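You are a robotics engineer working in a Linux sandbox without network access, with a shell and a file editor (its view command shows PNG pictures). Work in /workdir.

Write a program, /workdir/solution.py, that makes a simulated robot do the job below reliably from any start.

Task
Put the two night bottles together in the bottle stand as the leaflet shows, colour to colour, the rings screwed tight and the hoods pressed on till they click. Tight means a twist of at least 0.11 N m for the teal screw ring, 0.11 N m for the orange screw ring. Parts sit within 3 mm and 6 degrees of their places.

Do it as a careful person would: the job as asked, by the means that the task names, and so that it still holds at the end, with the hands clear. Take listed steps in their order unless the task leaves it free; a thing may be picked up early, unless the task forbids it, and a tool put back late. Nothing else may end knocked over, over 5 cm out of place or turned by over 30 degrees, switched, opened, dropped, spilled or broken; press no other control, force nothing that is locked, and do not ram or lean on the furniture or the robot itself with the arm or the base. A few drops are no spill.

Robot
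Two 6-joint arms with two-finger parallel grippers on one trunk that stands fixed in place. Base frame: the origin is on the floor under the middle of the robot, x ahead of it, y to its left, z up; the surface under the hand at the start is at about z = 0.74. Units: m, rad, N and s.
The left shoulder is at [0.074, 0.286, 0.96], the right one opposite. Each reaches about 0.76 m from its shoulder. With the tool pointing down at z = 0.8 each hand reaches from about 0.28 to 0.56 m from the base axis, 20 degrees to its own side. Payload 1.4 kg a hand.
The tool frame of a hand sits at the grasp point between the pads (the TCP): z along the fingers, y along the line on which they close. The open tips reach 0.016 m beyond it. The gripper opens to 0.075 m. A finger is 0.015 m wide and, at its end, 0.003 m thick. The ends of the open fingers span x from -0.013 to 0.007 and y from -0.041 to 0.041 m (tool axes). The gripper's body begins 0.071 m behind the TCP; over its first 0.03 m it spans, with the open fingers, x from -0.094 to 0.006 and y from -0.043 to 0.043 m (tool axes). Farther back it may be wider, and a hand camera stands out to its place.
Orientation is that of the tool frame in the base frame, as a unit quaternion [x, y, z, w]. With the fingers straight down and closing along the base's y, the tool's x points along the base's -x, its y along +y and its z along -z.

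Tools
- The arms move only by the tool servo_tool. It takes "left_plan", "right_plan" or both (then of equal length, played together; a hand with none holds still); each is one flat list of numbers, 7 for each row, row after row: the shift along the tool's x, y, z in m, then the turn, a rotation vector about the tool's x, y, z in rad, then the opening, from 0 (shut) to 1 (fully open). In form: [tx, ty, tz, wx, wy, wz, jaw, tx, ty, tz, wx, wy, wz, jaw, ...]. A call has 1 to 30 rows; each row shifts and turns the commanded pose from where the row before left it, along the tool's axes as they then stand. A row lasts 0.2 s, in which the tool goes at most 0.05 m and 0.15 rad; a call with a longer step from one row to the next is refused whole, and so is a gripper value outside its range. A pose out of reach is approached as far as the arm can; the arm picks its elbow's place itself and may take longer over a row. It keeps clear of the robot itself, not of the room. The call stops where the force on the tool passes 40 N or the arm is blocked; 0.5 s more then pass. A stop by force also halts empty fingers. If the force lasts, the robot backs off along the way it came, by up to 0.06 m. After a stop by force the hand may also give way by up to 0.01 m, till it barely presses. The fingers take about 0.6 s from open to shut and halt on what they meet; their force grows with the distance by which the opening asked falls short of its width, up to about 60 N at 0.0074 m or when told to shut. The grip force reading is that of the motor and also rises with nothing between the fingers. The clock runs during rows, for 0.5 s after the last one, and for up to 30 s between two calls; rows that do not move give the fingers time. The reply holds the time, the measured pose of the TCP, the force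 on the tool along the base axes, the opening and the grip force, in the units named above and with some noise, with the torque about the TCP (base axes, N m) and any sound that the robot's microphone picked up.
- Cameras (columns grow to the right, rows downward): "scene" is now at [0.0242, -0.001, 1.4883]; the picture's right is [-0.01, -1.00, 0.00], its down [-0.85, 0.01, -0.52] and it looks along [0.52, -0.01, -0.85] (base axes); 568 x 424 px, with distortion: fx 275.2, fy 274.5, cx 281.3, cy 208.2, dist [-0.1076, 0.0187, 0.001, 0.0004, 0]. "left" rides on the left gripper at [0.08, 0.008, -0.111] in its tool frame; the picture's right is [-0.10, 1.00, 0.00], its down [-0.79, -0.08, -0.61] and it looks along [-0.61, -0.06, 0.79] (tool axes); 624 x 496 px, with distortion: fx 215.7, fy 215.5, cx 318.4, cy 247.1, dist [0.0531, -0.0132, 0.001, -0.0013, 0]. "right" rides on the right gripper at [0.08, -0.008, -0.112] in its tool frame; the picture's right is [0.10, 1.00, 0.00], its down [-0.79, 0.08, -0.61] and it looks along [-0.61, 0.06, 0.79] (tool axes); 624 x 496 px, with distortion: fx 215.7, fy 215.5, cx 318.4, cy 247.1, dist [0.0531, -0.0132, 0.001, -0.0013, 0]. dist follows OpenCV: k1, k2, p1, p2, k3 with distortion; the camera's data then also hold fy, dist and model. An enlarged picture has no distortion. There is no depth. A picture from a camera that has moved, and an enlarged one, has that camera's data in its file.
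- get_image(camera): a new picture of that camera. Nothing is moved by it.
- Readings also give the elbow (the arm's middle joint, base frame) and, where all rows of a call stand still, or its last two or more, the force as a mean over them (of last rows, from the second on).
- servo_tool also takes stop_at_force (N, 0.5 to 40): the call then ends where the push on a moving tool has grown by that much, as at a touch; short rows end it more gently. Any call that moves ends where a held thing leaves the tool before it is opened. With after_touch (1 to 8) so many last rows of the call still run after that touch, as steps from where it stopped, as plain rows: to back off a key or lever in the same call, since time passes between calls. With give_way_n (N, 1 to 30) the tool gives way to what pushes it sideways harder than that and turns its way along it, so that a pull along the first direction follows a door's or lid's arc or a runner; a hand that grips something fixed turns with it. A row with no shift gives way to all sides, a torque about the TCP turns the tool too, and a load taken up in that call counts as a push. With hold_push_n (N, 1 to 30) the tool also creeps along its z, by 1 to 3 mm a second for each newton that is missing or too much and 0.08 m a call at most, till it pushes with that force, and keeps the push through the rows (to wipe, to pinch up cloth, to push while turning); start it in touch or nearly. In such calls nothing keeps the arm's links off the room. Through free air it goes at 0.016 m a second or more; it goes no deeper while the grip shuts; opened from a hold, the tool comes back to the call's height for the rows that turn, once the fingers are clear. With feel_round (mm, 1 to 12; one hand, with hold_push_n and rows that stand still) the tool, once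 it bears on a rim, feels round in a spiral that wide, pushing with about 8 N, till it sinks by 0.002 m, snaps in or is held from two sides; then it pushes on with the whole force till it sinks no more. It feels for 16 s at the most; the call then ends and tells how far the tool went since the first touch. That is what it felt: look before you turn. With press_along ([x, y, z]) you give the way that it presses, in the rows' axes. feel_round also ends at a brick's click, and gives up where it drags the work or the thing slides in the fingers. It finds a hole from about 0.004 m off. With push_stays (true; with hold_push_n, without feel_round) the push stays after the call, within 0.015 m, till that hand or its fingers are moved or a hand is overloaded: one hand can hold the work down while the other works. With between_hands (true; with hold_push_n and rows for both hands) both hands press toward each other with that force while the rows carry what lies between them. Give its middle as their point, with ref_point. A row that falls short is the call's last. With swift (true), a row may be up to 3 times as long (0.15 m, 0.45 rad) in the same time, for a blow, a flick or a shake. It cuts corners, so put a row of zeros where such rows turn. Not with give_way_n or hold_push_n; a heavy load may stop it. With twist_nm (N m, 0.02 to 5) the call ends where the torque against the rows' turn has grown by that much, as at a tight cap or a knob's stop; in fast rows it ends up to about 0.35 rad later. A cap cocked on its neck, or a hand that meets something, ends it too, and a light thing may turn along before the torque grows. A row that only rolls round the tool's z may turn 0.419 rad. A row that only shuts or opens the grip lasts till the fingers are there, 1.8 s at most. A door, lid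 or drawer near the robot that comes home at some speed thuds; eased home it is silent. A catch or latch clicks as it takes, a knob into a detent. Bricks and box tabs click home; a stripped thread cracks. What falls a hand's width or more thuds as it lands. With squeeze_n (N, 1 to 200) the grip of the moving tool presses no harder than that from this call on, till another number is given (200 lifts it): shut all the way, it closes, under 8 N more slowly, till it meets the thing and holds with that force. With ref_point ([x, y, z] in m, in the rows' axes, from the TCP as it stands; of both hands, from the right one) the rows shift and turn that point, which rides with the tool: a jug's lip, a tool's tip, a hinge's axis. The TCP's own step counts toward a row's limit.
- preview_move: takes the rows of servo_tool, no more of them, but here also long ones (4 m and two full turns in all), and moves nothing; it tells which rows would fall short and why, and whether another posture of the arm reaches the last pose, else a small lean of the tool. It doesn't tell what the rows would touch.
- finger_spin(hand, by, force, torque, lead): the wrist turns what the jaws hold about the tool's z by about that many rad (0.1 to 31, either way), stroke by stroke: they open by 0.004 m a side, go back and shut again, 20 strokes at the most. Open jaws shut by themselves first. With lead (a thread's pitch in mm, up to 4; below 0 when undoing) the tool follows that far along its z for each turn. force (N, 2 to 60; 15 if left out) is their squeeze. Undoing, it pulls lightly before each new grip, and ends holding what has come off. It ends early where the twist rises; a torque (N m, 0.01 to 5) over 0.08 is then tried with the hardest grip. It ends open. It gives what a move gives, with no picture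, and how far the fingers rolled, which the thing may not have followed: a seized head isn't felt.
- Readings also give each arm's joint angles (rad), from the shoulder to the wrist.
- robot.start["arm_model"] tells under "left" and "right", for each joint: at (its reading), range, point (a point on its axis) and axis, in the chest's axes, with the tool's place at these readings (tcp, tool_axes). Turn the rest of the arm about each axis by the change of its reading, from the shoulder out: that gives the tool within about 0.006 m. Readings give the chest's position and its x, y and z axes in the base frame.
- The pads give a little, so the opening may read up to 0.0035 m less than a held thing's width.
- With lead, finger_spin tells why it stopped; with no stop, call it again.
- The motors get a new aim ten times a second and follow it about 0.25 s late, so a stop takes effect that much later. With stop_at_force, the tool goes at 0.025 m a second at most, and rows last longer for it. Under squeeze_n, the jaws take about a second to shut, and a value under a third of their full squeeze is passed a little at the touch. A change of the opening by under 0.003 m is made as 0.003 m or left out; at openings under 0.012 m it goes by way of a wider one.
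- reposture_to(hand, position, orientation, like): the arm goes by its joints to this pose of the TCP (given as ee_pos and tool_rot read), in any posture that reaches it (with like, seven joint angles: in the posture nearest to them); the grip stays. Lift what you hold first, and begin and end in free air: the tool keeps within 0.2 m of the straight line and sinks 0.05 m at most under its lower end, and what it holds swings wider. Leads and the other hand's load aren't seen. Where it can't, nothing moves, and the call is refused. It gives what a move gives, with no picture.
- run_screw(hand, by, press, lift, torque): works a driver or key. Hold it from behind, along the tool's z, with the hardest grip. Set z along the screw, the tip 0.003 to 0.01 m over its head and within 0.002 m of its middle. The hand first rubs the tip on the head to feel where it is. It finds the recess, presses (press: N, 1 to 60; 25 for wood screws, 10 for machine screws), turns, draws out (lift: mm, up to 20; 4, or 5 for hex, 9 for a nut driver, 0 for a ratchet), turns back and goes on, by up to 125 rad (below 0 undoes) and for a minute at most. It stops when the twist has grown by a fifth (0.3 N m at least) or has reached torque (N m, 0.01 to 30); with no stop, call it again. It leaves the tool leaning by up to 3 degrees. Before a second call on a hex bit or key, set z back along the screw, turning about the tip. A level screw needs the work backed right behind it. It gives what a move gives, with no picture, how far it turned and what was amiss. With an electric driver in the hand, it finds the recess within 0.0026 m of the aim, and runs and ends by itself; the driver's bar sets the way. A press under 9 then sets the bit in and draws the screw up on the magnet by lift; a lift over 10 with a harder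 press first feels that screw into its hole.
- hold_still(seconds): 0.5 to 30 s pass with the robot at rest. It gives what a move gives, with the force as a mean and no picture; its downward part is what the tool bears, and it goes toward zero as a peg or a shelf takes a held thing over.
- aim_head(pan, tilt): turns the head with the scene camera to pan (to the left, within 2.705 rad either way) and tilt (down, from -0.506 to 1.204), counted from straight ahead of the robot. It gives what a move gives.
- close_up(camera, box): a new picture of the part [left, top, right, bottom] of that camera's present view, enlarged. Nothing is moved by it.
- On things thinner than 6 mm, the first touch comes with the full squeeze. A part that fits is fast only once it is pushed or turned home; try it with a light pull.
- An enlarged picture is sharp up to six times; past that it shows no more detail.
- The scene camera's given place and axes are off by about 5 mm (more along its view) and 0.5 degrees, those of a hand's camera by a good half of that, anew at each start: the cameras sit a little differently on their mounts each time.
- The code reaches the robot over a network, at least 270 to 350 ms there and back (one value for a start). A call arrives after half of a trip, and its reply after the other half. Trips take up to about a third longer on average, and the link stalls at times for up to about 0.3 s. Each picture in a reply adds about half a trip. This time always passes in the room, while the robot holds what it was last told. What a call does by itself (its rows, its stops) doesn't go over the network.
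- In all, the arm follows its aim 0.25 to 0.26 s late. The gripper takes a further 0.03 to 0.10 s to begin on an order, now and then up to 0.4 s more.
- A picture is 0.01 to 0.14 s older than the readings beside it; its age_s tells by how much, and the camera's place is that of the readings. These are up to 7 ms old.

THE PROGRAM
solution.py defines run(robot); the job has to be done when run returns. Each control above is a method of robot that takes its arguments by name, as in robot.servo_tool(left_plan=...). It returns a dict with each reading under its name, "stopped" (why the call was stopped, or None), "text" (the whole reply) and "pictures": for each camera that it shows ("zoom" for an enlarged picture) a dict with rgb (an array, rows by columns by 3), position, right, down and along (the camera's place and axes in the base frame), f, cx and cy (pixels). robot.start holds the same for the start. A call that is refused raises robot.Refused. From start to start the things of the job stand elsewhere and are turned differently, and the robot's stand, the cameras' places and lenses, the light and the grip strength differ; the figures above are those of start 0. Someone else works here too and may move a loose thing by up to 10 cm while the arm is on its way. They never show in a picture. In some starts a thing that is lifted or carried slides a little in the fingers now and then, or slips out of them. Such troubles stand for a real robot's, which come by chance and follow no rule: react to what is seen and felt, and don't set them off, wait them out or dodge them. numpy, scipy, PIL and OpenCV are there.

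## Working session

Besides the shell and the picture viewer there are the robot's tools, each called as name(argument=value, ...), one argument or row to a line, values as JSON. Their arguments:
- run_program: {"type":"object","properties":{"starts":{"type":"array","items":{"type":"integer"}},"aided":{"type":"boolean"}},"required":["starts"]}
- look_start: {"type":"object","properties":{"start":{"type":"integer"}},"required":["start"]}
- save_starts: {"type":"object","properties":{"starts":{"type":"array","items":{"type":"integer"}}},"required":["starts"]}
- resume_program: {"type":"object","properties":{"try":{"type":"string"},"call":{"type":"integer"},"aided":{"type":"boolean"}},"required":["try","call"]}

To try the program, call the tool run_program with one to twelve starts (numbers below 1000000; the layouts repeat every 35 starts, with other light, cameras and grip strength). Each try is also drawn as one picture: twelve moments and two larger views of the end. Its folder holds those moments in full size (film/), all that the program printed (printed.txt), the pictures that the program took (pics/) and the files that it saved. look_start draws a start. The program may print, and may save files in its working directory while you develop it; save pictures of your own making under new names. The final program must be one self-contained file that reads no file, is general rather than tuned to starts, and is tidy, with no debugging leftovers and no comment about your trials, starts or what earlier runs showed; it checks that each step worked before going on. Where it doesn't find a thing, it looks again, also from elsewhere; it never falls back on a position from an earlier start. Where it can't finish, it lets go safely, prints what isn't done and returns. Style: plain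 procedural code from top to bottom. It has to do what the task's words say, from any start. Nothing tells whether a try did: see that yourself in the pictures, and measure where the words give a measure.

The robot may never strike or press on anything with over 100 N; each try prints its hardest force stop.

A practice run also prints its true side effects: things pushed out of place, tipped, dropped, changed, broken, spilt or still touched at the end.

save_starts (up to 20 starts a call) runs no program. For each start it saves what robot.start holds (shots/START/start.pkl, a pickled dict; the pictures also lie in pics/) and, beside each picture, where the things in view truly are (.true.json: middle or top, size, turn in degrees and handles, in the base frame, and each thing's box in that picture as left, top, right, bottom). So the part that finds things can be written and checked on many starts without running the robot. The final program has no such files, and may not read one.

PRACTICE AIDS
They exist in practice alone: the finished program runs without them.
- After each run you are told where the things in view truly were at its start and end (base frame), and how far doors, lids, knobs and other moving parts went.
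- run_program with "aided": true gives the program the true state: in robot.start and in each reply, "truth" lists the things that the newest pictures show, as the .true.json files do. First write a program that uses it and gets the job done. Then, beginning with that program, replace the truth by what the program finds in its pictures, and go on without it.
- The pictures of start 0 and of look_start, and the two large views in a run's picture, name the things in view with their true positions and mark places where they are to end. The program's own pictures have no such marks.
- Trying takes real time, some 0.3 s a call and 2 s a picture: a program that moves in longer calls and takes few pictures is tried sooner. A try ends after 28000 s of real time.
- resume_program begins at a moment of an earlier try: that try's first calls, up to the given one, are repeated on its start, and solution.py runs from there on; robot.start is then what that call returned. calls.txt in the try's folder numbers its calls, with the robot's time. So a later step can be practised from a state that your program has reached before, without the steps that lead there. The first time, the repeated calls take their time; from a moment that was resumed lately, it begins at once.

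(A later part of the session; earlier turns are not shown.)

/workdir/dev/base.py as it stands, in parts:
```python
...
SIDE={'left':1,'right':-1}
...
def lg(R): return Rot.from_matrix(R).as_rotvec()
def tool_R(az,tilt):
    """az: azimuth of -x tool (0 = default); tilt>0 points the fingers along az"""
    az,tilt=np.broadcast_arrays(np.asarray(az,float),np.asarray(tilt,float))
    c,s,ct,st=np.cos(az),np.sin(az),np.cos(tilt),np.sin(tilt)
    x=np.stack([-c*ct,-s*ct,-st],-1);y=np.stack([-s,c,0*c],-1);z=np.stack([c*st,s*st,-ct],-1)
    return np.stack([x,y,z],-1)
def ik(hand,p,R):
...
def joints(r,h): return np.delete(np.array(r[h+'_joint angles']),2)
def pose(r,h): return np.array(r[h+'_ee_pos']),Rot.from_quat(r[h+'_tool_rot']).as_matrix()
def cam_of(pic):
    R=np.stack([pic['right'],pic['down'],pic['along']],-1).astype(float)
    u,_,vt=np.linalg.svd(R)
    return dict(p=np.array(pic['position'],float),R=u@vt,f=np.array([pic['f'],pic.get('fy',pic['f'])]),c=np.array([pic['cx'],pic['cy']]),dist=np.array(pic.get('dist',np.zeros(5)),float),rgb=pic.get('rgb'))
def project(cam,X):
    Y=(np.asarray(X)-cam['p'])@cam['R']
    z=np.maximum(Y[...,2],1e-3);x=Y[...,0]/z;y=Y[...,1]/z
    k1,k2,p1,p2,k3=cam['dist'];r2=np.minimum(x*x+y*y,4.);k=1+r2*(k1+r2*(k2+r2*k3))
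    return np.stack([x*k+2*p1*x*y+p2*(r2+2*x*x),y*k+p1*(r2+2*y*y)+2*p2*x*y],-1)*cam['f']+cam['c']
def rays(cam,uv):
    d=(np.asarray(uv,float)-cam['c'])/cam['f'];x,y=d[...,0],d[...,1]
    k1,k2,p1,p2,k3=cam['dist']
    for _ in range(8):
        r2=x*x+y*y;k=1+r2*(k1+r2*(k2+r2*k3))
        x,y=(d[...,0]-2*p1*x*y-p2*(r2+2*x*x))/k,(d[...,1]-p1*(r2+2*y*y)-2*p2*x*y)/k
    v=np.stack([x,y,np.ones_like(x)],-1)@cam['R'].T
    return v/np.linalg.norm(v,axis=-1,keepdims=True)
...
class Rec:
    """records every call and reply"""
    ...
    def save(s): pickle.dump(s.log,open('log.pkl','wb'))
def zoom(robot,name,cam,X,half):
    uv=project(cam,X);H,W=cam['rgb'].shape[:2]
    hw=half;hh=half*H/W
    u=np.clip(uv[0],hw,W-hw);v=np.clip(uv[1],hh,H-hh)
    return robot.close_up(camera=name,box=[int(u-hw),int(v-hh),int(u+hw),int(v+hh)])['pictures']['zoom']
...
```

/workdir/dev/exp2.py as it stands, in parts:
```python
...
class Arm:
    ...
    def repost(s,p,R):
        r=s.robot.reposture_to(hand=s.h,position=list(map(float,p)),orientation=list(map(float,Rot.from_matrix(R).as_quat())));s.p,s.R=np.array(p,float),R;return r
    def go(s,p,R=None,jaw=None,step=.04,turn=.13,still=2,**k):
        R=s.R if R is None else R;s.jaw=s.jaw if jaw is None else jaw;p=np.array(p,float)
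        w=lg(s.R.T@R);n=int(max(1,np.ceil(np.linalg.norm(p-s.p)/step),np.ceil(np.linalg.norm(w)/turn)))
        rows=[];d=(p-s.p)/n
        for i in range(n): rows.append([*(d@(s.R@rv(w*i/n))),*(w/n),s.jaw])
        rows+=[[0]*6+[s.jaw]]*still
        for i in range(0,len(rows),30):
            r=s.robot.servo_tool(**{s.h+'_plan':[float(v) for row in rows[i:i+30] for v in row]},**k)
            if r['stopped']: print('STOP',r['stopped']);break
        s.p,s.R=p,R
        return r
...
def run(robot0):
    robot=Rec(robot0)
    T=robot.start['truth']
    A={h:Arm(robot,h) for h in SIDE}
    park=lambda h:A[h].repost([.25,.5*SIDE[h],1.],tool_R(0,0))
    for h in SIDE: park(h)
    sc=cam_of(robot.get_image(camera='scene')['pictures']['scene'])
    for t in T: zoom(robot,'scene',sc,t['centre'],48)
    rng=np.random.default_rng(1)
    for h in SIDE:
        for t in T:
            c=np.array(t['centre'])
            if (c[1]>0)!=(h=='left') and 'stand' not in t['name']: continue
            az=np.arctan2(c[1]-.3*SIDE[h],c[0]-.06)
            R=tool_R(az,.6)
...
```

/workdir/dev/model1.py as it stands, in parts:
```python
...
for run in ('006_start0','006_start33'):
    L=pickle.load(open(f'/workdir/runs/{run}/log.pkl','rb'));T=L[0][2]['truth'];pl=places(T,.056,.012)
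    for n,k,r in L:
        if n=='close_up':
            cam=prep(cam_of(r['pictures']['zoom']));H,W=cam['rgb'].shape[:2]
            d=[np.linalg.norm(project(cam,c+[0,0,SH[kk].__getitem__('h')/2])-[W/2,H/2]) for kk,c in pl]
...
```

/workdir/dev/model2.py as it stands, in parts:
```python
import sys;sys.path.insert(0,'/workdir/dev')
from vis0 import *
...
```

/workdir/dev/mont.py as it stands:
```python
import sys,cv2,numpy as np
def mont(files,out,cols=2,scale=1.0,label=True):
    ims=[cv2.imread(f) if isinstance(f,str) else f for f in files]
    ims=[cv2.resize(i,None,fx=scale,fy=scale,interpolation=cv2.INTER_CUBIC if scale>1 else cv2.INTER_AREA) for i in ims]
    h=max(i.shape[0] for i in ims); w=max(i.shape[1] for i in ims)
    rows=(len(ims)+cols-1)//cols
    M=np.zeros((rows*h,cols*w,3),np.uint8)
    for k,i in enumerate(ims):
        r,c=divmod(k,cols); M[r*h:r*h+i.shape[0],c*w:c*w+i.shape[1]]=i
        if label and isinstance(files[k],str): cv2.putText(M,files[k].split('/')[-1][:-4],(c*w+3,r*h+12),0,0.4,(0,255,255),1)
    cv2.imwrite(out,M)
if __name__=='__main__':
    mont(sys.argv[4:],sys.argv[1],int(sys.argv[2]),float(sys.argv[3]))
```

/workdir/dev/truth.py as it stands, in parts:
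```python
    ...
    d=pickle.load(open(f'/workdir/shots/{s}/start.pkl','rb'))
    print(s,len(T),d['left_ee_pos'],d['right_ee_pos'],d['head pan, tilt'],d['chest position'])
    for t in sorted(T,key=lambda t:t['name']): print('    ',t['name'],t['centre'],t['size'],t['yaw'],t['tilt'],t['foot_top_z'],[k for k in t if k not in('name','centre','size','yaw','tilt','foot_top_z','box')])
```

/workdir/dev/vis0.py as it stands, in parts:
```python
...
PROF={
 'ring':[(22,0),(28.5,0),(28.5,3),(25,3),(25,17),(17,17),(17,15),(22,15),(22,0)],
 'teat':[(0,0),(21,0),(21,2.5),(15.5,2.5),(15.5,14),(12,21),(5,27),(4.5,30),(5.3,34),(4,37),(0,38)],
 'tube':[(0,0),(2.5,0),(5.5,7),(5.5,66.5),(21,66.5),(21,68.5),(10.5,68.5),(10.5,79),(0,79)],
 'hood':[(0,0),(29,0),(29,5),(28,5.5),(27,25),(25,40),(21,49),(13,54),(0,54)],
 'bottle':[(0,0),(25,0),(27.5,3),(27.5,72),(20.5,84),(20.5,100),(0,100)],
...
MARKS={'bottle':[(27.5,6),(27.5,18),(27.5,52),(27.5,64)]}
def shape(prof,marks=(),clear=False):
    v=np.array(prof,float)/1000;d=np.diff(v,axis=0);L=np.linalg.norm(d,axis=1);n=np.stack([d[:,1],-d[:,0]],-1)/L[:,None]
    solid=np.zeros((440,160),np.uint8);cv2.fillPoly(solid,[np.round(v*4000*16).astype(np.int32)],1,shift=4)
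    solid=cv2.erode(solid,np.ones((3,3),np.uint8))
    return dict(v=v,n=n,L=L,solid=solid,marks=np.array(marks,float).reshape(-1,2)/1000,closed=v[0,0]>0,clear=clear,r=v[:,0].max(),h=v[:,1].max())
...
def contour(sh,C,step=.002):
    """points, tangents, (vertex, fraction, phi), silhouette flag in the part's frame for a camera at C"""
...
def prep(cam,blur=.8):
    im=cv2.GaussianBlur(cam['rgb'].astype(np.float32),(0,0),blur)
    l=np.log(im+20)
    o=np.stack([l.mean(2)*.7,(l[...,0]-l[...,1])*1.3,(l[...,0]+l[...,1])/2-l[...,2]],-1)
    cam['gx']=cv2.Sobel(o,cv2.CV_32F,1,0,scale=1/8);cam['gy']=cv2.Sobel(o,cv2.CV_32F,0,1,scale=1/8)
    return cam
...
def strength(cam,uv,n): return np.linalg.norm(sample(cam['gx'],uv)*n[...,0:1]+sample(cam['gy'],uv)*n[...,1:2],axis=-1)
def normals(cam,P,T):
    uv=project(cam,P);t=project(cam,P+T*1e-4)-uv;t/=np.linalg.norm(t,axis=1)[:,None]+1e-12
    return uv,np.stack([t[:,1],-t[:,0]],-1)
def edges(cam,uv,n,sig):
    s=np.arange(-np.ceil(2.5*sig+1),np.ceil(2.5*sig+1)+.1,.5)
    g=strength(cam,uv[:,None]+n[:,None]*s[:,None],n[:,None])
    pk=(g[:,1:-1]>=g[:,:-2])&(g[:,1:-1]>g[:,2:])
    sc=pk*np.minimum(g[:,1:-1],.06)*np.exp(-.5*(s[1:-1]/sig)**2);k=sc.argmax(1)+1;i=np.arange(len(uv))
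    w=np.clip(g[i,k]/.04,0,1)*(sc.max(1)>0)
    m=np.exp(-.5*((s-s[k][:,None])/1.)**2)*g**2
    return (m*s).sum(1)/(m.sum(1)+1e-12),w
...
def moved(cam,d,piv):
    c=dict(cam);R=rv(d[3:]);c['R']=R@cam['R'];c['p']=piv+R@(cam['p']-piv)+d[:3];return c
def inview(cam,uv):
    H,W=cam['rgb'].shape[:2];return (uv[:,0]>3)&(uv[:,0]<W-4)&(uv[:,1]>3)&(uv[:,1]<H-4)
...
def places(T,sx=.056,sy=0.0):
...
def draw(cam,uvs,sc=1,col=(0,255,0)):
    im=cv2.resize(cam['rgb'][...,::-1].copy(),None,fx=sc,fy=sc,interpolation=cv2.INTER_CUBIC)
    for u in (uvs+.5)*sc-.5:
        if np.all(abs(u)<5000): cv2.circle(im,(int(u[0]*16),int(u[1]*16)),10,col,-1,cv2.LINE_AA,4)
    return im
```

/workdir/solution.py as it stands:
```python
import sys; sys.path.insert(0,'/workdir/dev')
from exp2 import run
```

View /workdir/v/a.png

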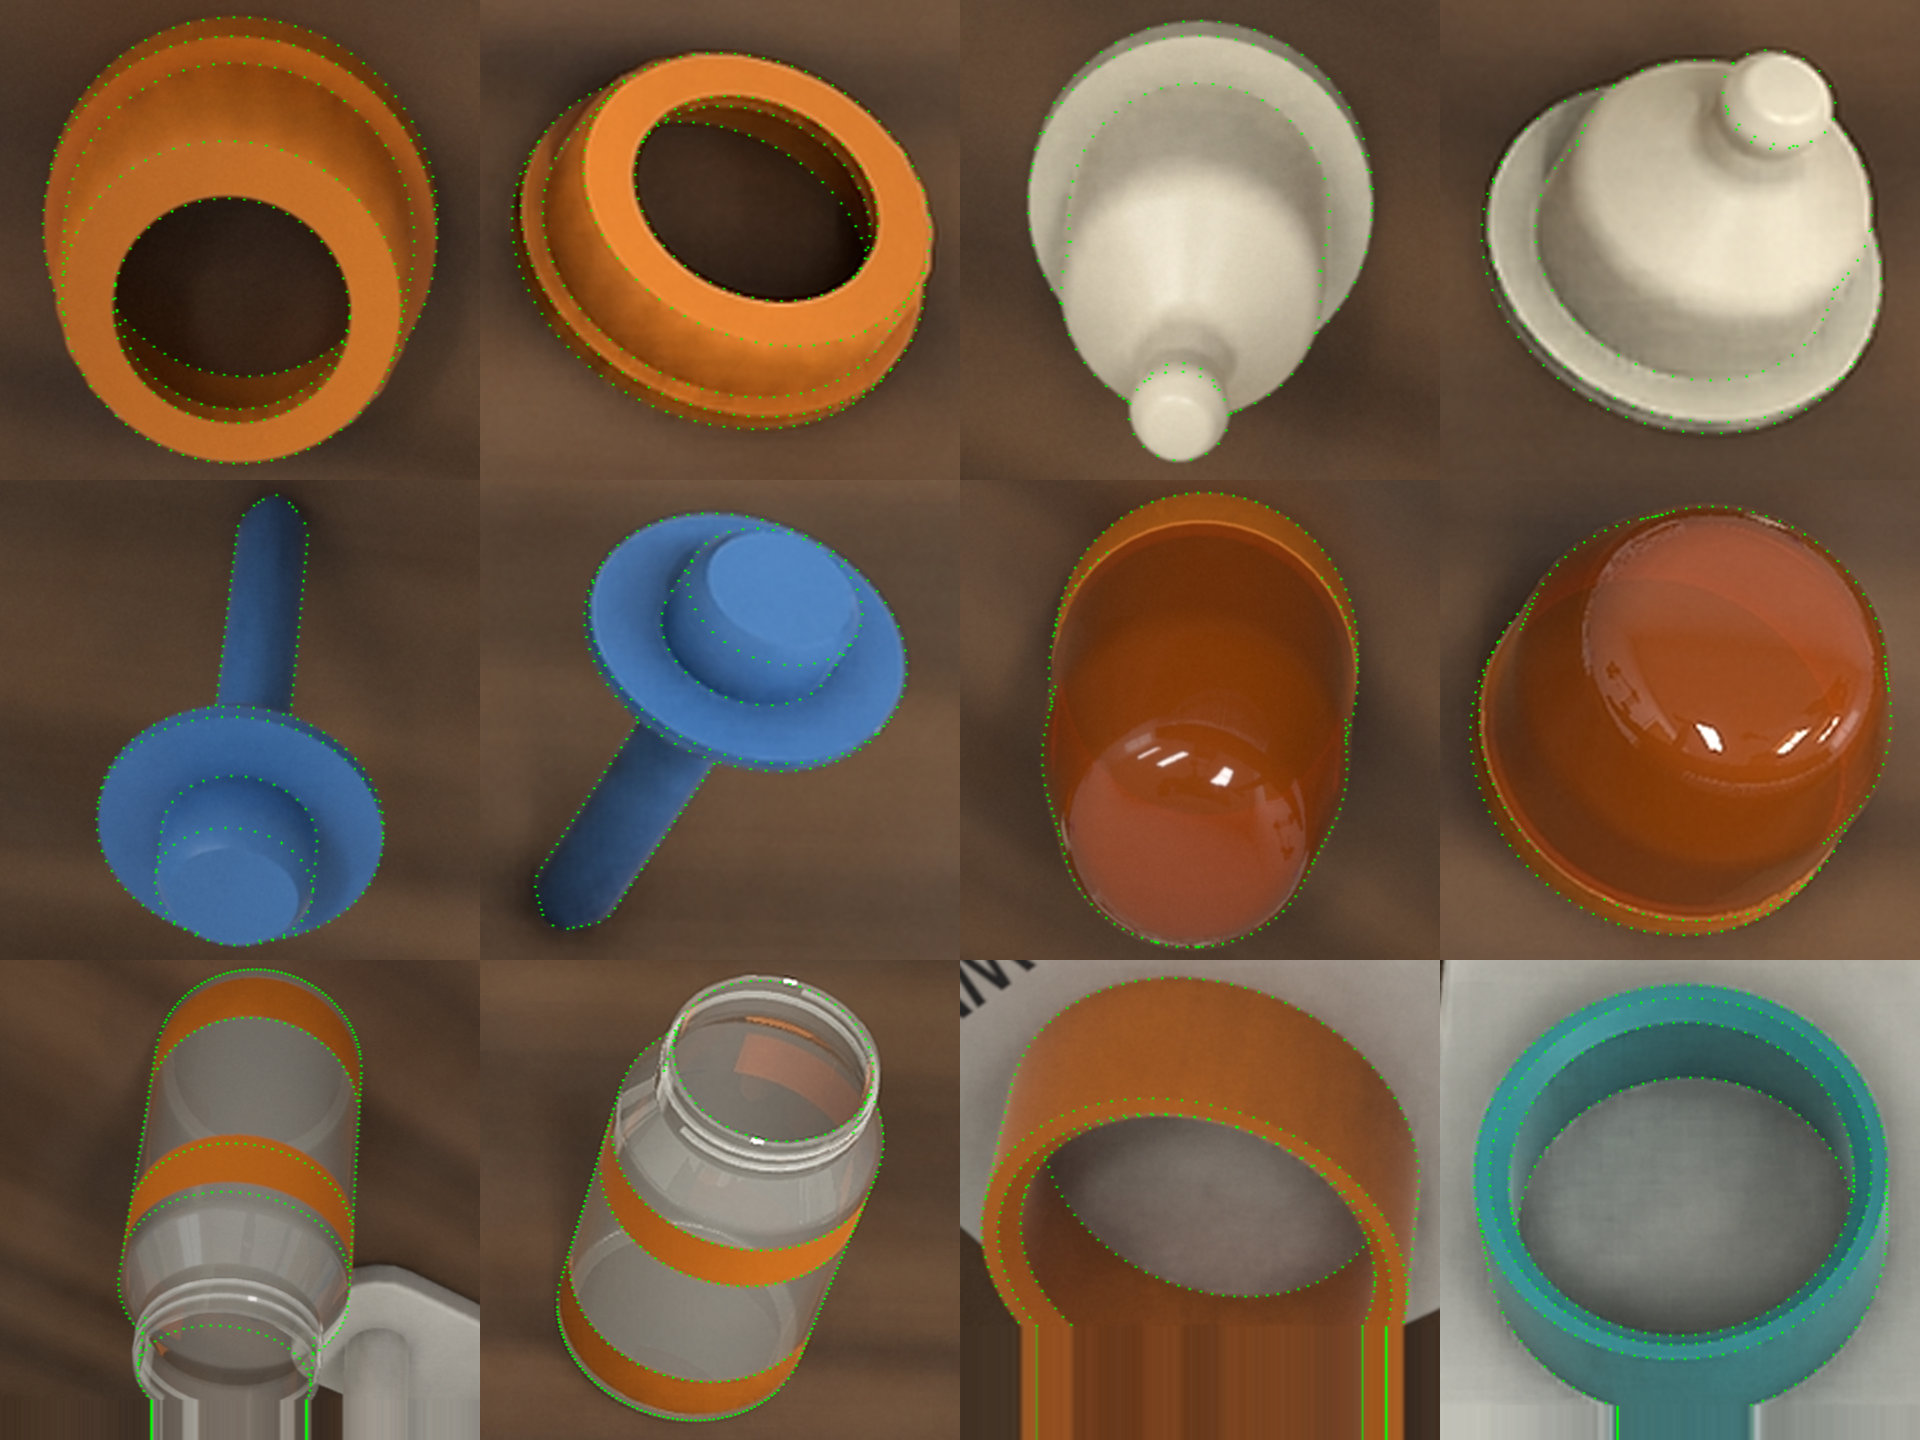

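```bash
cd /workdir; python3 - <<'EOF'
import re
s=open('dev/vis0.py').read()
a=s.index("PROF={");b=s.index("def shape")
s=s[:a]+'''PROF={
 'ring':[(22.5,0),(28.5,0),(28.5,3.7),(25.3,3.7),(24.2,17),(17,17),(17,14),(22.5,14),(22.5,0)],
 'teat':[(0,0),(21,0),(21,2.5),(15.8,2.5),(15.4,16),(12,21.5),(5,27),(4.3,30),(5.5,34),(4.5,37),(2.5,38),(0,38)],
 'tube':[(0,0),(2.7,0),(5.6,5.6),(5.6,66.5),(21,66.5),(21,68.5),(11.2,68.5),(11.2,77),(9.7,78.5),(0,78.5)],
 'hood':[(0,0),(29,0),(29,7),(28.3,7.5),(27.3,30),(24.6,40),(22,47),(17.4,52),(12,54),(0,54)],
 'bottle':[(0,0),(25,0),(27.5,3),(27.5,75),(20.5,85),(20.5,100),(0,100)],
 'socket':[(28,12),(33.2,12),(33.2,36),(30.8,36),(28,33),(28,12)],
}
MARKS={'bottle':[(27.5,19),(27.5,57),(27.5,70)]}
'''+s[b:]
s=s.replace('''    l=np.log(im+20)
''','''    l=im/(np.median(im)*.8+40)
''')
open('dev/vis0.py','w').write(s)
EOF
cat > dev/calib1.py <<'EOF'
import sys;sys.path.insert(0,'/workdir/dev')
from vis0 import *
from mont import mont
SH={k:shape(p,MARKS.get(k,())) for k,p in PROF.items()}
def gather(cam,pl,step):
    PP=[];TT=[];I=[]
    for j,(k,c) in enumerate(pl):
        if (c-cam['p'])@cam['R'][:,2]<.05: continue
        P,T,A=contour(SH[k],cam['p']-c,step);PP.append(P+c);TT.append(T);I.append(np.full(len(P),j))
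    P,T,I=np.concatenate(PP),np.concatenate(TT),np.concatenate(I)
    uv=project(cam,P);k=inview(cam,uv)&~((uv[:,1]>225)&(abs(uv[:,0]-340)<180))&(rays(cam,uv)[:,2]<0)&(((P-cam['p'])@cam['R'][:,2])/np.linalg.norm(P-cam['p'],axis=1)>.47)
    return P[k],T[k],I[k]
out=[];ims=[]
for run in sys.argv[1:]:
    L=pickle.load(open(f'/workdir/runs/{run}/log.pkl','rb'));pl=places(L[0][2]['truth'],.056,.012)
    for n_,k,r in L:
        if n_=='servo_tool': last=r
        if n_!='get_image' or k['camera']=='scene': continue
        h=k['camera'];cam0=cam_of(r['pictures'][h]);cam=prep(dict(cam0),1.3);p,R=pose(last,h)
        P,T,I=gather(cam,pl,.005)
        if len(set(I))<3: continue
        uv,n=normals(cam,P,T)
        J=np.stack([(project(moved(cam,1e-5*np.eye(6)[i],p),P)-uv)/1e-5 for i in range(6)],-1)
        g=np.arange(-.1,.101,.0125);D=np.stack(np.meshgrid(g,g,g),-1).reshape(-1,3)
        sc=np.minimum(strength(cam,uv[None]+np.einsum('nij,dj->dni',J[:,:,3:],D),n[None]),.05).mean(1)
        best=None
        for c in np.argsort(-sc)[:6]:
            cam=moved(prep(dict(cam0)),np.r_[0,0,0,D[c]],p)
            for sig in (5,4,3,2,1.5,1,1):
                P,T,I=gather(cam,pl,.003);uv,n=normals(cam,P,T);e,w=edges(cam,uv,n,sig)
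                J=np.stack([((project(moved(cam,1e-5*np.eye(6)[i],p),P)-uv)*n).sum(1)/1e-5 for i in range(6)],-1);d=np.zeros(6)
                for it in range(5):
                    ww=w/(1+((e-J@d)/sig*1.5)**2);H=J.T@(J*ww[:,None])+np.diag(np.array([.01]*3+[.05]*3)**-2)*3;d=np.linalg.solve(H,J.T@(ww*e))
                cam=moved(cam,d,p)
            q=(w*(abs(e)<.7)).mean()
            if best is None or q>best[0]: best=(q,cam,H,P)
        q,cam,H,P=best
        dR=cam['R']@cam0['R'].T;dp=cam['p']+dR@(p-cam0['p'])-p
        sd=np.sqrt(np.diag(np.linalg.inv(H)))*1.5
        out.append(dict(run=run,h=h,q=joints(last,h),p=p,R=R,dp=dp,w=lg(dR),H=H,fit=q,f=last[h+'_ft_force']))
        print(run[-2:],h[0],np.round(joints(last,h),2),'dp',np.round(dp*1000,1),'w',np.round(np.degrees(lg(dR)),1),'tool',np.round(np.degrees(lg(dR)@R),1),round(q,2),len(set(I)),np.round(sd[:3].max()*1000,1))
        ims.append(draw(cam,project(cam,P))[:330])
pickle.dump(out,open('dev/calib.pkl','wb'))
mont(ims[::7][:9],'v/a.png',3)
EOF
python3 dev/calib1.py 006_start0 006_start33
```

```text
t0 l [ 0.72  0.1   2.03  0.42  1.56 -0.  ] dp [10.6 -0.3 -7.4] w [ 4.4  0.9 -3.3] tool [-0.3  3.7  4.2] 0.52 6 0.4
t0 l [ 0.24  0.39  1.66  0.48  1.57 -0.01] dp [-0.5 -1.9 -6.8] w [ 3.1  1.4 -3.4] tool [-0.2  2.1  4.3] 0.55 9 0.3
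t0 l [ 0.32 -0.27  2.37  0.43  1.57 -0.  ] dp [ 1.7  0.7 -4.6] w [ 3.2  1.5 -3.3] tool [-0.2  2.4  4.2] 0.49 9 0.4
t0 l [-0.05  0.59  1.39  1.16  1.58  1.06] dp [ 2.1 -1.1 -4.5] w [-0.3  2.  -4.7] tool [-1.7  1.1  4.7] 0.74 3 1.5
t0 l [0.15 0.58 1.34 1.22 1.57 0.13] dp [ 2.8  0.2 -2.9] w [ 0.4  2.3 -4.1] tool [-0.4  2.3  4.1] 0.48 8 0.5
t0 l [ 0.34 -0.03  2.07  0.92  1.49 -0.42] dp [ 6.2 -8.8 -1.2] w [3.1 3.8 2.6] tool [-0.1  4.9 -2.6] 0.75 1 4.2
t0 l [ 0.51  0.27  1.85  0.64  1.48 -0.26] dp [ 6.4  1.  -7.1] w [ 2.4  1.  -3.4] tool [0.3 2.4 3.6] 0.48 5 0.5
t0 l [ 0.72  0.48  1.4   1.09  1.47 -0.54] dp [11.5  2.6 -7.4] w [ 1.7  2.4 -4.7] tool [2.7 2.3 4.2] 0.61 3 1.1
t0 l [0.1  0.77 0.96 1.4  1.57 0.99] dp [ 1.1 -0.2 -3. ] w [ 0.4  1.6 -4.5] tool [-1.5  0.7  4.5] 0.77 3 2.4
t0 l [ 0.61  0.13  1.92  1.01  1.4  -1.09] dp [ 1.3  5.8 -1.8] w [ 1.6  1.4 -4.1] tool [2.3 1.4 3.8] 0.47 7 0.6
t0 l [ 0.43  0.63  1.16  1.22  1.42 -0.87] dp [-1.9  6.  -3.4] w [ 0.5  0.9 -4.2] tool [1.6 0.7 4. ] 0.54 5 0.8
t0 l [0.9  0.49 1.38 0.99 1.99 0.95] dp [ 3.8  5.4 -5.2] w [ 4.3  1.3 -4. ] tool [-2.   0.9  5.6] 0.48 12 0.3
t0 l [0.62 0.49 1.59 0.6  1.78 0.38] dp [ 2.3  2.9 -6. ] w [ 3.8  1.3 -3.7] tool [-1.3  2.   4.9] 0.49 9 0.2
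t0 l [ 0.09  0.6   1.33  0.91  1.31 -0.72] dp [-3.4 -1.7 -4.8] w [ 1.3  0.5 -3.4] tool [0.9 1.3 3.3] 0.46 5 0.7
t0 l [ 0.02  0.64  1.31  0.8   1.55 -0.06] dp [ 1.2  0.3 -2. ] w [ 0.1  3.5 -4.1] tool [1.8 3.5 3.7] 0.43 6 0.8
t0 l [0.16 0.35 1.73 1.07 1.58 0.77] dp [3.8 1.7 0. ] w [ 0.5  3.  -3.2] tool [-2.1  2.1  3.2] 0.5 4 0.9
t0 r [0.81 0.23 1.87 0.45 1.56 0.  ] dp [-1.  -5.5  0.2] w [ 0.3 -0.5  1.9] tool [-0.9 -0.6 -1.6] 0.46 7 0.3
t0 r [0.44 0.39 1.66 0.48 1.57 0.  ] dp [-4.5 -4.7  0.8] w [ 0.1 -1.3  1.8] tool [-0.6 -1.2 -1.8] 0.48 9 0.3
t0 r [-0.05  0.02  2.13  0.4   1.58  0.01] dp [-3.9 -1.7  1.5] w [-0.1 -1.   1.8] tool [-1.  -1.  -1.5] 0.6 8 0.3
t0 r [0.2  0.64 1.28 0.61 1.58 0.01] dp [-4.9 -3.   1.7] w [-0.2 -1.3  1.9] tool [-0.7 -1.2 -1.8] 0.6 5 0.2
t0 r [0.21 0.16 1.97 0.43 1.58 0.01] dp [-3.6 -3.6  1.7] w [-0.2 -0.8  1.7] tool [-0.6 -0.8 -1.6] 0.56 11 0.2
t0 r [-0.22  0.43  1.61  0.5   1.57 -0.  ] dp [-5.2 -1.5  3. ] w [-0.3 -0.9  1.6] tool [-0.8 -0.9 -1.4] 0.61 4 0.7
t0 r [-0.04  0.46  1.57  0.51  1.57 -0.  ] dp [-5.1 -1.1  2.5] w [-0.2 -1.1  1.9] tool [-0.9 -1.1 -1.6] 0.64 5 0.5
t0 r [0.42 0.93 0.78 0.82 1.57 0.01] dp [-1.5 -3.9 -0.3] w [ 0.1 -0.6  2.2] tool [-1.2 -0.6 -1.9] 0.65 4 0.4
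t0 r [ 0.32  0.44  1.54  0.97  1.54 -0.21] dp [-1.4 -2.1  2.1] w [ 0.8 -0.7  1.6] tool [-0.6 -1.  -1.5] 0.53 10 0.2
t0 r [0.48 0.66 1.22 0.79 1.74 0.32] dp [-4.9 -2.6  0.3] w [-0.  -0.6  2. ] tool [-0.9 -0.6 -1.8] 0.6 8 0.2
t0 r [0.82 0.32 1.75 0.73 1.75 0.47] dp [ 2.9 -2.  -1.8] w [-0.3  0.2  1.5] tool [-0.4  0.3 -1.5] 0.45 8 0.4
t0 r [ 0.09  0.71  1.03  1.39  1.56 -0.68] dp [ 0.6 -3.   2.7] w [ 1.7 -1.1  1.2] tool [-0.5 -2.  -1.2] 0.69 6 0.5
t0 r [0.57 0.21 1.89 0.93 1.72 0.9 ] dp [ 6.4 -2.4 -5.2] w [1.8 0.5 2.5] tool [-2.   1.  -2.2] 0.58 5 0.9
t0 r [ 0.15  0.36  1.68  0.79  1.31 -0.69] dp [-0.1 -1.6  2.8] w [ 0.3 -1.4  1.4] tool [ 0.3 -1.1 -1.7] 0.52 8 0.3
t0 r [0.03 0.08 2.   0.89 1.66 0.5 ] dp [0.9 4.2 5.7] w [0.2 0.7 1.7] tool [-0.2  0.7 -1.7] 0.58 4 1.4
t0 r [ 0.3   0.26  1.8   1.08  1.57 -1.1 ] dp [ 2.4 -1.4  2.7] w [ 1.5 -0.6  1.3] tool [ 0.3 -1.6 -1.3] 0.63 4 0.7
t0 r [0.2  0.93 0.7  1.5  1.57 0.44] dp [-2.8 -0.3  2.1] w [ 1.  -1.   1.7] tool [-1.2 -0.8 -1.7] 0.57 10 0.3
t0 r [0.37 0.22 1.86 0.7  1.69 0.32] dp [ 0.4 -0.9 -0.1] w [ 0.4 -0.3  1.3] tool [-0.9 -0.3 -1.1] 0.43 9 0.3
t0 r [0.61 0.11 1.83 1.03 1.68 0.52] dp [ 1.6 -1.4 -0.4] w [ 0.6 -0.1  1.1] tool [-0.8 -0.2 -1. ] 0.54 7 0.6
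t0 r [ 0.09  0.36  1.69  1.08  1.57 -0.8 ] dp [ 0.7 -2.4  4.3] w [ 1.7 -0.9  1.4] tool [-0.3 -1.9 -1.4] 0.64 4 1.1
t0 r [0.19 0.34 1.67 0.68 1.74 0.34] dp [-4.3 -2.3  0.8] w [ 0.2 -0.4  1.9] tool [-1.1 -0.3 -1.5] 0.56 8 0.3
t0 r [0.67 0.01 2.09 0.64 1.6  0.07] dp [ 4.6 -1.8 -1.2] w [ 0.3 -0.3  1.4] tool [-0.7 -0.4 -1.2] 0.52 9 0.5
t0 r [0.79 0.27 1.75 0.73 1.68 0.28] dp [ 5.2 -3.1 -1.1] w [0.3 0.3 1.4] tool [-0.9  0.1 -1.1] 0.44 7 0.4
t0 r [ 0.1   0.39  1.54  0.82  1.47 -0.25] dp [-2.2 -3.1  2.5] w [ 0.3 -1.1  1.7] tool [-0.5 -1.2 -1.6] 0.54 11 0.3
33 l [ 0.61  0.18  1.93  0.44  1.56 -0.  ] dp [ 1.4  3.9 -5.3] w [-0.8  1.8  2.9] tool [-0.2  1.  -3.4] 0.49 10 0.2
33 l [ 0.42  0.72  1.15  0.66  1.57 -0.01] dp [-0.2  3.5 -6. ] w [-1.4  1.1  3. ] tool [-0.3  0.4 -3.5] 0.63 6 0.4
33 l [ 0.41 -0.18  2.29  0.43  1.57 -0.  ] dp [ 2.2  3.4 -4.5] w [-1.3  1.5  2.9] tool [-0.1  0.8 -3.4] 0.52 12 0.2
33 l [-0.08  0.48  1.54  0.54  1.57 -0.  ] dp [ 3.4  3.3 -4.9] w [-2.3  1.1  2.9] tool [ 0.3  1.3 -3.6] 0.67 4 0.6
33 l [ 0.23  0.25  1.85  0.46  1.56 -0.  ] dp [-0.2  4.7 -7.7] w [-2.   0.3  2.8] tool [ 0.1 -0.2 -3.4] 0.47 8 0.3
33 l [-0.05  0.58  1.39  1.16  1.58  1.06] dp [ 2.8  3.3 -2.2] w [0.  1.  3.6] tool [-0.9  0.4 -3.6] 0.57 4 0.9
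33 l [0.15 0.58 1.34 1.22 1.57 0.13] dp [ 2.  -0.5  1.2] w [3.2 0.7 4.1] tool [-3.2  0.7 -4.1] 0.47 5 0.7
33 l [ 0.35 -0.02  2.06  0.93  1.5  -0.41] dp [ 3.2  2.1 -1.9] w [0.9 1.7 3.3] tool [-0.1  1.8 -3.4] 0.59 4 1.0
33 l [ 0.51  0.27  1.85  0.64  1.48 -0.25] dp [ 1.6  4.7 -4.5] w [-0.1  1.5  3.5] tool [-0.3  1.  -3.6] 0.42 8 0.2
33 l [ 0.73  0.48  1.38  1.1   1.47 -0.53] dp [ -1.3   9.1 -10.2] w [ 0.8 -0.1  2.3] tool [-0.8  0.7 -2.2] 0.52 5 0.7
33 l [0.1  0.76 0.98 1.39 1.57 0.99] dp [ 2.3  3.3 -4. ] w [0.4 0.7 3.5] tool [-0.8  0.1 -3.5] 0.62 5 0.7
33 l [ 0.61  0.13  1.92  1.01  1.4  -1.08] dp [ -1.    1.5 -14. ] w [ 2.1 -0.8  3.7] tool [-1.3  2.2 -3.5] 0.4 5 0.6
33 l [0.32 0.92 0.77 1.19 1.88 0.87] dp [ 1.3  3.4 -5.2] w [-0.9  0.2  3. ] tool [-0.6  0.6 -3. ] 0.62 4 0.6
33 l [ 0.43  0.62  1.17  1.22  1.43 -0.87] dp [ 0.5 -1.1 -7.8] w [2.8 1.2 3.4] tool [-0.2  3.  -3.3] 0.41 6 0.5
33 l [0.24 0.51 1.5  0.78 1.94 0.78] dp [ 1.8  3.4 -3.9] w [-1.3 -0.   2.9] tool [-0.4  0.7 -3. ] 0.59 4 0.6
33 l [0.9  0.47 1.4  0.98 1.98 0.95] dp [ 3.2  8.3 -5.7] w [-0.9  0.3  2.9] tool [-0.6  0.4 -2.9] 0.48 12 0.3
33 l [0.62 0.49 1.6  0.59 1.78 0.37] dp [ 3.   6.3 -5.5] w [-0.9  0.8  3.4] tool [-0.7  0.6 -3.5] 0.51 11 0.2
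33 l [ 0.09  0.59  1.33  0.91  1.31 -0.72] dp [ 1.2  2.7 -3.4] w [-0.6  1.8  3.6] tool [ 0.3  0.8 -4. ] 0.46 10 0.3
33 l [ 0.02  0.64  1.3   0.81  1.55 -0.05] dp [ 1.   1.4 -4.4] w [-1.4  0.7  3.1] tool [ 0.2  0.5 -3.4] 0.54 5 0.5
33 l [0.13 0.86 0.74 1.16 1.73 0.4 ] dp [ 3.3  2.5 -4.8] w [-1.1  0.9  3.1] tool [-0.5  1.1 -3.2] 0.67 4 0.8
33 l [0.16 0.35 1.72 1.08 1.58 0.77] dp [ 0.8  2.8 -8.3] w [ 2.3 -1.7  3.4] tool [-1.  -2.7 -3.5] 0.43 5 0.8
33 r [0.78 0.42 1.62 0.51 1.57 0.  ] dp [  0.3   3.6 -10. ] w [-3.9 -0.8  4.1] tool [ 0.5  2.2 -5.2] 0.51 6 0.4
33 r [ 0.28  0.28  1.82  0.46  1.57 -0.  ] dp [-0.1 -0.7 -4.1] w [-2.8  2.3  4.9] tool [-1.   3.  -5.2] 0.41 7 0.4
33 r [-0.12  0.34  1.74  0.46  1.57 -0.01] dp [-1.4  2.5 -6.1] w [-2.2  2.2  5.2] tool [-1.   1.9 -5.7] 0.59 3 0.7
33 r [ 0.08  0.    2.13  0.41  1.57 -0.  ] dp [-1.2  0.  -4. ] w [-2.3  2.1  5. ] tool [-1.   2.2 -5.3] 0.48 9 0.6
33 r [-0.11  0.07  2.06  0.41  1.57 -0.01] dp [-4.4  2.7 -5.9] w [-2.2  1.1  4.9] tool [-0.8  0.8 -5.4] 0.58 6 0.6
33 r [ 0.37 -0.53  2.52  0.55  1.56 -0.01] dp [-1.2 -3.  -1.5] w [-2.5  1.2  5.6] tool [-1.6  2.1 -5.7] 0.6 8 0.5
33 r [ 0.31  0.43  1.55  0.96  1.54 -0.21] dp [-1.1 -3.6 -0.6] w [-0.2  1.3  5.5] tool [-1.6  1.2 -5.3] 0.51 7 0.5
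33 r [0.48 0.67 1.21 0.79 1.74 0.32] dp [ 2.  -3.8 -4.8] w [-2.4  4.1  4.6] tool [-0.6  4.3 -4.9] 0.37 6 0.5
33 r [0.83 0.3  1.79 0.7  1.76 0.47] dp [-3.1  2.7 -5.5] w [-3.6  0.9  4. ] tool [ 1.4  2.  -4.9] 0.47 5 0.8
33 r [ 0.08  0.7   1.04  1.38  1.56 -0.69] dp [ 2.5 -2.2 -1.3] w [1.  2.  5.1] tool [-2.2  0.7 -5. ] 0.65 5 1.0
33 r [0.57 0.21 1.88 0.93 1.72 0.91] dp [-5.8  4.3  3.7] w [-2.1  2.5  4.6] tool [ 1.9  1.7 -5.1] 0.43 8 0.5
33 r [ 0.15  0.36  1.68  0.78  1.31 -0.69] dp [ 1.2 -1.8 -3.4] w [-0.7  0.3  5.2] tool [-1.8  0.7 -4.9] 0.52 5 0.5
33 r [0.02 0.06 2.01 0.88 1.66 0.49] dp [-2.9  4.1 -2.1] w [0.1 2.  5.4] tool [-0.3  1.9 -5.5] 0.6 6 0.6
33 r [ 0.3   0.26  1.8   1.08  1.57 -1.1 ] dp [ 5.6 -2.9 -0.1] w [0.6 2.3 5.1] tool [-2.3 -0.2 -5.1] 0.65 5 0.8
33 r [0.2  0.93 0.7  1.5  1.57 0.44] dp [ 2.3 -0.5  0.4] w [1.2 3.7 5.5] tool [-0.3  3.9 -5.5] 0.48 9 0.3
33 r [0.37 0.22 1.86 0.7  1.69 0.31] dp [-2.6  0.9 -1.2] w [-1.9  2.6  5.1] tool [-0.2  2.7 -5.4] 0.44 10 0.4
33 r [0.61 0.1  1.82 1.04 1.68 0.52] dp [-1.5 -4.8  3. ] w [-1.1  2.5  5.6] tool [-0.2  2.6 -5.6] 0.56 7 0.8
33 r [ 0.09  0.36  1.69  1.09  1.57 -0.81] dp [ 3.1 -1.4  0.2] w [1.1 2.  5.2] tool [-2.2  0.4 -5.2] 0.65 4 1.0
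33 r [0.19 0.34 1.67 0.68 1.74 0.34] dp [-4.7 -0.9 -6.1] w [-2.1  1.9  5.1] tool [-0.2  1.4 -5.6] 0.6 7 0.4
33 r [ 0.66 -0.    2.1   0.64  1.6   0.06] dp [ 2.  -8.1  0.4] w [-1.9  1.7  5.5] tool [-1.6  2.5 -5.3] 0.58 5 0.6
33 r [0.78 0.26 1.75 0.73 1.68 0.27] dp [-2.9  2.1 -4.1] w [-3.5  0.5  3.6] tool [ 1.2  2.1 -4.4] 0.51 5 0.8
33 r [ 0.1   0.41  1.51  0.82  1.47 -0.25] dp [-0.5 -2.4 -2.7] w [-1.   1.4  5.2] tool [-1.7  1.6 -4.9] 0.49 9 0.5
```

```bash
cd /workdir; cat > dev/exp3.py <<'EOF'
from exp2 import *
def run(robot0):
    robot=Rec(robot0)
    A={h:Arm(robot,h) for h in SIDE}
    park=lambda h:A[h].repost([.25,.5*SIDE[h],1.],tool_R(0,0))
    for h in SIDE: park(h)
    for h in SIDE:
        A[h].go([.35,.4*SIDE[h],.9],tool_R(0,0))
        for j in (1,.75,.5,.25,0):
            A[h].go(A[h].p,jaw=j,still=5)
            robot.close_up(camera=h,box=[230,170,430,330])
            if j in (1,.5,0): robot.get_image(camera=h)
        A[h].go(A[h].p,jaw=1,still=4);park(h)
    if robot.start['head pan, tilt'][0]<0:
        robot.aim_head(pan=0,tilt=.5)
        sc=cam_of(robot.get_image(camera='scene')['pictures']['scene'])
        p=np.array([.42,-.02,1.27]);v=p+[0,.07,0]-sc['p'];v/=np.linalg.norm(v)
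        z=np.array([.3,-1,0.]);z-=v*(z@v);z/=np.linalg.norm(z)
        for x in (v,-v,np.cross(z,v),-np.cross(z,v)):
            R=np.stack([x,np.cross(z,x),z],-1)
            print(ik('left',p,R))
            try: A['left'].repost(p,R)
            except robot.Refused as e: print(e);continue
            for j in (1,.3):
                A['left'].go(p,jaw=j,still=4)
                zoom(robot,'scene',sc,p-z*.08,120)
    robot.save()
EOF
sed -i 's/exp2/exp3/' solution.py
```

```text
(no output)
```

run_program(
  starts=[0,1,2,4,5,6],
)

```text
start 0: the program ran to its end; ended at 61 s after 48 calls; force stops 0; side effects: none; picture: runs/007_start0/film.png
truly, at the start (base frame, m): bottle stand middle [0.371, 0.025, 0.758], turned -105.0 degrees; teal wide bottle middle [0.509, -0.089, 0.79], turned 102.0 degrees; vent tube middle [0.451, -0.321, 0.779], turned 59.0 degrees; wide teat middle [0.541, 0.184, 0.759], turned -144.0 degrees; orange wide bottle middle [0.607, -0.188, 0.79], turned -50.0 degrees; vent tube middle [0.692, -0.36, 0.779], turned -168.0 degrees; wide teat middle [0.48, -0.208, 0.759], turned -129.0 degrees; teal screw ring middle [0.363, 0.203, 0.748], turned 88.0 degrees; teal bottle hood middle [0.676, 0.214, 0.767], turned 79.0 degrees; orange screw ring middle [0.554, -0.413, 0.748], turned -81.0 degrees; orange bottle hood middle [0.572, -0.324, 0.767], turned 85.0 degrees; tube holder middle [0.62, -0.05, 0.777], turned -90.0 degrees
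truly, at the end (base frame, m): bottle stand middle [0.371, 0.025, 0.758], turned -105.0 degrees; teal wide bottle middle [0.509, -0.089, 0.79], turned 102.0 degrees; vent tube middle [0.451, -0.321, 0.779], turned 59.0 degrees; wide teat middle [0.541, 0.184, 0.759], turned -144.0 degrees; orange wide bottle middle [0.607, -0.188, 0.79], turned -50.0 degrees; vent tube middle [0.692, -0.36, 0.779], turned -168.0 degrees; wide teat middle [0.48, -0.208, 0.759], turned -129.0 degrees; teal screw ring middle [0.363, 0.203, 0.748], turned 88.0 degrees; teal bottle hood middle [0.676, 0.214, 0.767], turned 79.0 degrees; orange screw ring middle [0.554, -0.413, 0.748], turned -81.0 degrees; orange bottle hood middle [0.572, -0.324, 0.767], turned 85.0 degrees
(array([ 0.5036, -0.0205,  1.631 , -0.1567,  0.6926, -0.8689]), np.float64(0.1198082146140308))
(array([ 0.395 ,  0.1908,  1.6075, -0.3629,  0.5848,  2.2956]), np.float64(0.11594265564079548))
it found no way there; nothing moved
(array([ 0.4941,  0.0038,  1.8509, -0.4023,  0.6831, -2.438 ]), np.float64(0.15847139851428493))
it found no way there; nothing moved
(array([ 0.4004,  0.178 ,  1.3773, -0.1188,  0.5901,  0.7235]), np.float64(0.0811768547956398))

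start 1: the program ran to its end; ended at 47 s after 34 calls; force stops 0; side effects: none; picture: runs/007_start1/film.png
truly, at the start (base frame, m): bottle stand middle [0.366, 0.061, 0.758], turned -23.0 degrees; teal wide bottle middle [0.418, 0.22, 0.79], turned -102.0 degrees; vent tube middle [0.619, 0.217, 0.779], turned 24.0 degrees; wide teat middle [0.613, 0.296, 0.759], turned 34.0 degrees; orange wide bottle middle [0.617, -0.094, 0.79], turned 62.0 degrees; vent tube middle [0.543, -0.275, 0.779], turned -17.0 degrees; wide teat middle [0.351, -0.191, 0.759], turned -84.0 degrees; teal screw ring middle [0.524, 0.214, 0.748], turned 133.0 degrees; teal bottle hood middle [0.487, 0.312, 0.767], turned 102.0 degrees; orange screw ring middle [0.427, -0.088, 0.748], turned -176.0 degrees; orange bottle hood middle [0.435, -0.287, 0.767], turned 18.0 degrees; tube holder middle [0.57, 0.05, 0.777], turned -90.0 degrees
truly, at the end (base frame, m): bottle stand middle [0.366, 0.061, 0.758], turned -23.0 degrees; teal wide bottle middle [0.418, 0.22, 0.79], turned -102.0 degrees; vent tube middle [0.619, 0.217, 0.779], turned 24.0 degrees; wide teat middle [0.613, 0.296, 0.759], turned 34.0 degrees; orange wide bottle middle [0.617, -0.094, 0.79], turned 62.0 degrees; vent tube middle [0.543, -0.275, 0.779], turned -17.0 degrees; wide teat middle [0.351, -0.191, 0.759], turned -84.0 degrees; teal screw ring middle [0.524, 0.214, 0.748], turned 133.0 degrees; teal bottle hood middle [0.487, 0.312, 0.767], turned 102.0 degrees; orange screw ring middle [0.427, -0.088, 0.748], turned -176.0 degrees; orange bottle hood middle [0.435, -0.287, 0.767], turned 18.0 degrees

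start 2: the program ran to its end; ended at 47 s after 34 calls; force stops 0; side effects: none; picture: runs/007_start2/film.png
truly, at the start (base frame, m): bottle stand middle [0.504, 0.1, 0.758], turned -90.0 degrees; teal wide bottle middle [0.359, 0.05, 0.79], turned -119.0 degrees; vent tube middle [0.553, 0.385, 0.779], turned 108.0 degrees; wide teat middle [0.538, 0.479, 0.759], turned -91.0 degrees; orange wide bottle middle [0.533, -0.192, 0.79], turned -88.0 degrees; vent tube middle [0.555, 0.318, 0.779], turned 73.0 degrees; wide teat middle [0.424, -0.068, 0.759], turned -176.0 degrees; teal screw ring middle [0.374, 0.245, 0.748], turned 169.0 degrees; teal bottle hood middle [0.411, 0.342, 0.767], turned -174.0 degrees; orange screw ring middle [0.314, -0.036, 0.748], turned -103.0 degrees; orange bottle hood middle [0.489, -0.301, 0.767], turned 178.0 degrees; tube holder middle [0.62, 0.1, 0.777], turned -90.0 degrees
truly, at the end (base frame, m): bottle stand middle [0.504, 0.1, 0.758], turned -90.0 degrees; teal wide bottle middle [0.359, 0.05, 0.79], turned -119.0 degrees; vent tube middle [0.553, 0.385, 0.779], turned 108.0 degrees; wide teat middle [0.538, 0.479, 0.759], turned -91.0 degrees; orange wide bottle middle [0.533, -0.192, 0.79], turned -88.0 degrees; vent tube middle [0.555, 0.318, 0.779], turned 73.0 degrees; wide teat middle [0.424, -0.068, 0.759], turned -176.0 degrees; teal screw ring middle [0.374, 0.245, 0.748], turned 169.0 degrees; teal bottle hood middle [0.411, 0.342, 0.767], turned -174.0 degrees; orange screw ring middle [0.314, -0.036, 0.748], turned -103.0 degrees; orange bottle hood middle [0.489, -0.301, 0.767], turned 178.0 degrees

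start 4: the program ran to its end; ended at 44 s after 34 calls; force stops 0; side effects: none; picture: runs/007_start4/film.png
truly, at the start (base frame, m): bottle stand middle [0.446, 0.119, 0.758], turned 25.0 degrees; teal wide bottle middle [0.662, 0.336, 0.79], turned -63.0 degrees; vent tube middle [0.498, 0.34, 0.779], turned 113.0 degrees; wide teat middle [0.667, 0.432, 0.759], turned 58.0 degrees; orange wide bottle middle [0.399, -0.078, 0.79], turned 81.0 degrees; vent tube middle [0.494, -0.102, 0.779], turned 78.0 degrees; wide teat middle [0.652, 0.013, 0.759], turned -14.0 degrees; teal screw ring middle [0.448, 0.43, 0.748], turned -158.0 degrees; teal bottle hood middle [0.279, 0.193, 0.767], turned 4.0 degrees; orange screw ring middle [0.609, -0.215, 0.748], turned 30.0 degrees; orange bottle hood middle [0.49, -0.023, 0.767], turned 81.0 degrees
truly, at the end (base frame, m): bottle stand middle [0.446, 0.119, 0.758], turned 25.0 degrees; teal wide bottle middle [0.662, 0.336, 0.79], turned -63.0 degrees; vent tube middle [0.498, 0.34, 0.779], turned 113.0 degrees; wide teat middle [0.667, 0.432, 0.759], turned 58.0 degrees; orange wide bottle middle [0.399, -0.078, 0.79], turned 81.0 degrees; vent tube middle [0.494, -0.102, 0.779], turned 78.0 degrees; wide teat middle [0.652, 0.013, 0.759], turned -14.0 degrees; teal screw ring middle [0.448, 0.43, 0.748], turned -158.0 degrees; teal bottle hood middle [0.279, 0.193, 0.767], turned 4.0 degrees; orange screw ring middle [0.609, -0.215, 0.748], turned 30.0 degrees; orange bottle hood middle [0.49, -0.023, 0.767], turned 81.0 degrees

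start 5: the program ran to its end; ended at 43 s after 34 calls; force stops 0; side effects: none; picture: runs/007_start5/film.png
truly, at the start (base frame, m): bottle stand middle [0.408, -0.045, 0.758], turned 5.0 degrees; teal wide bottle middle [0.47, 0.174, 0.79], turned -132.0 degrees; vent tube middle [0.357, 0.263, 0.754], turned 3.0 degrees; wide teat middle [0.462, 0.086, 0.759], turned 51.0 degrees; orange wide bottle middle [0.302, 0.076, 0.79], turned 40.0 degrees; vent tube middle [0.611, -0.122, 0.779], turned -168.0 degrees; wide teat middle [0.535, -0.157, 0.759], turned 153.0 degrees; teal screw ring middle [0.363, 0.326, 0.748], turned -67.0 degrees; teal bottle hood middle [0.571, 0.169, 0.767], turned -127.0 degrees; orange screw ring middle [0.626, -0.252, 0.748], turned -66.0 degrees; orange bottle hood middle [0.529, -0.246, 0.767], turned 78.0 degrees
truly, at the end (base frame, m): bottle stand middle [0.408, -0.045, 0.758], turned 5.0 degrees; teal wide bottle middle [0.47, 0.174, 0.79], turned -132.0 degrees; vent tube middle [0.357, 0.263, 0.754], turned 3.0 degrees; wide teat middle [0.462, 0.086, 0.759], turned 51.0 degrees; orange wide bottle middle [0.302, 0.076, 0.79], turned 40.0 degrees; vent tube middle [0.611, -0.122, 0.779], turned -168.0 degrees; wide teat middle [0.535, -0.157, 0.759], turned 153.0 degrees; teal screw ring middle [0.363, 0.326, 0.748], turned -67.0 degrees; teal bottle hood middle [0.571, 0.169, 0.767], turned -127.0 degrees; orange screw ring middle [0.626, -0.252, 0.748], turned -66.0 degrees; orange bottle hood middle [0.529, -0.246, 0.767], turned 78.0 degrees

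start 6: the program ran to its end; ended at 44 s after 34 calls; force stops 0; side effects: none; picture: runs/007_start6/film.png
truly, at the start (base frame, m): bottle stand middle [0.335, -0.059, 0.758], turned 94.0 degrees; teal wide bottle middle [0.491, 0.241, 0.79], turned -48.0 degrees; vent tube middle [0.478, 0.069, 0.779], turned -115.0 degrees; wide teat middle [0.407, 0.168, 0.759], turned -179.0 degrees; orange wide bottle middle [0.468, -0.18, 0.79], turned 3.0 degrees; vent tube middle [0.384, -0.259, 0.779], turned 138.0 degrees; wide teat middle [0.596, -0.344, 0.759], turned 55.0 degrees; teal screw ring middle [0.544, 0.332, 0.748], turned 0.0 degrees; teal bottle hood middle [0.268, 0.271, 0.767], turned -89.0 degrees; orange screw ring middle [0.445, -0.286, 0.748], turned 44.0 degrees; orange bottle hood middle [0.619, -0.248, 0.767], turned 152.0 degrees
truly, at the end (base frame, m): bottle stand middle [0.335, -0.059, 0.758], turned 94.0 degrees; teal wide bottle middle [0.491, 0.241, 0.79], turned -48.0 degrees; vent tube middle [0.478, 0.069, 0.779], turned -115.0 degrees; wide teat middle [0.407, 0.168, 0.759], turned -179.0 degrees; orange wide bottle middle [0.468, -0.18, 0.79], turned 3.0 degrees; vent tube middle [0.384, -0.259, 0.779], turned 138.0 degrees; wide teat middle [0.596, -0.344, 0.759], turned 55.0 degrees; teal screw ring middle [0.544, 0.332, 0.748], turned 0.0 degrees; teal bottle hood middle [0.268, 0.271, 0.767], turned -89.0 degrees; orange screw ring middle [0.445, -0.286, 0.748], turned 44.0 degrees; orange bottle hood middle [0.619, -0.248, 0.767], turned 152.0 degrees
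```

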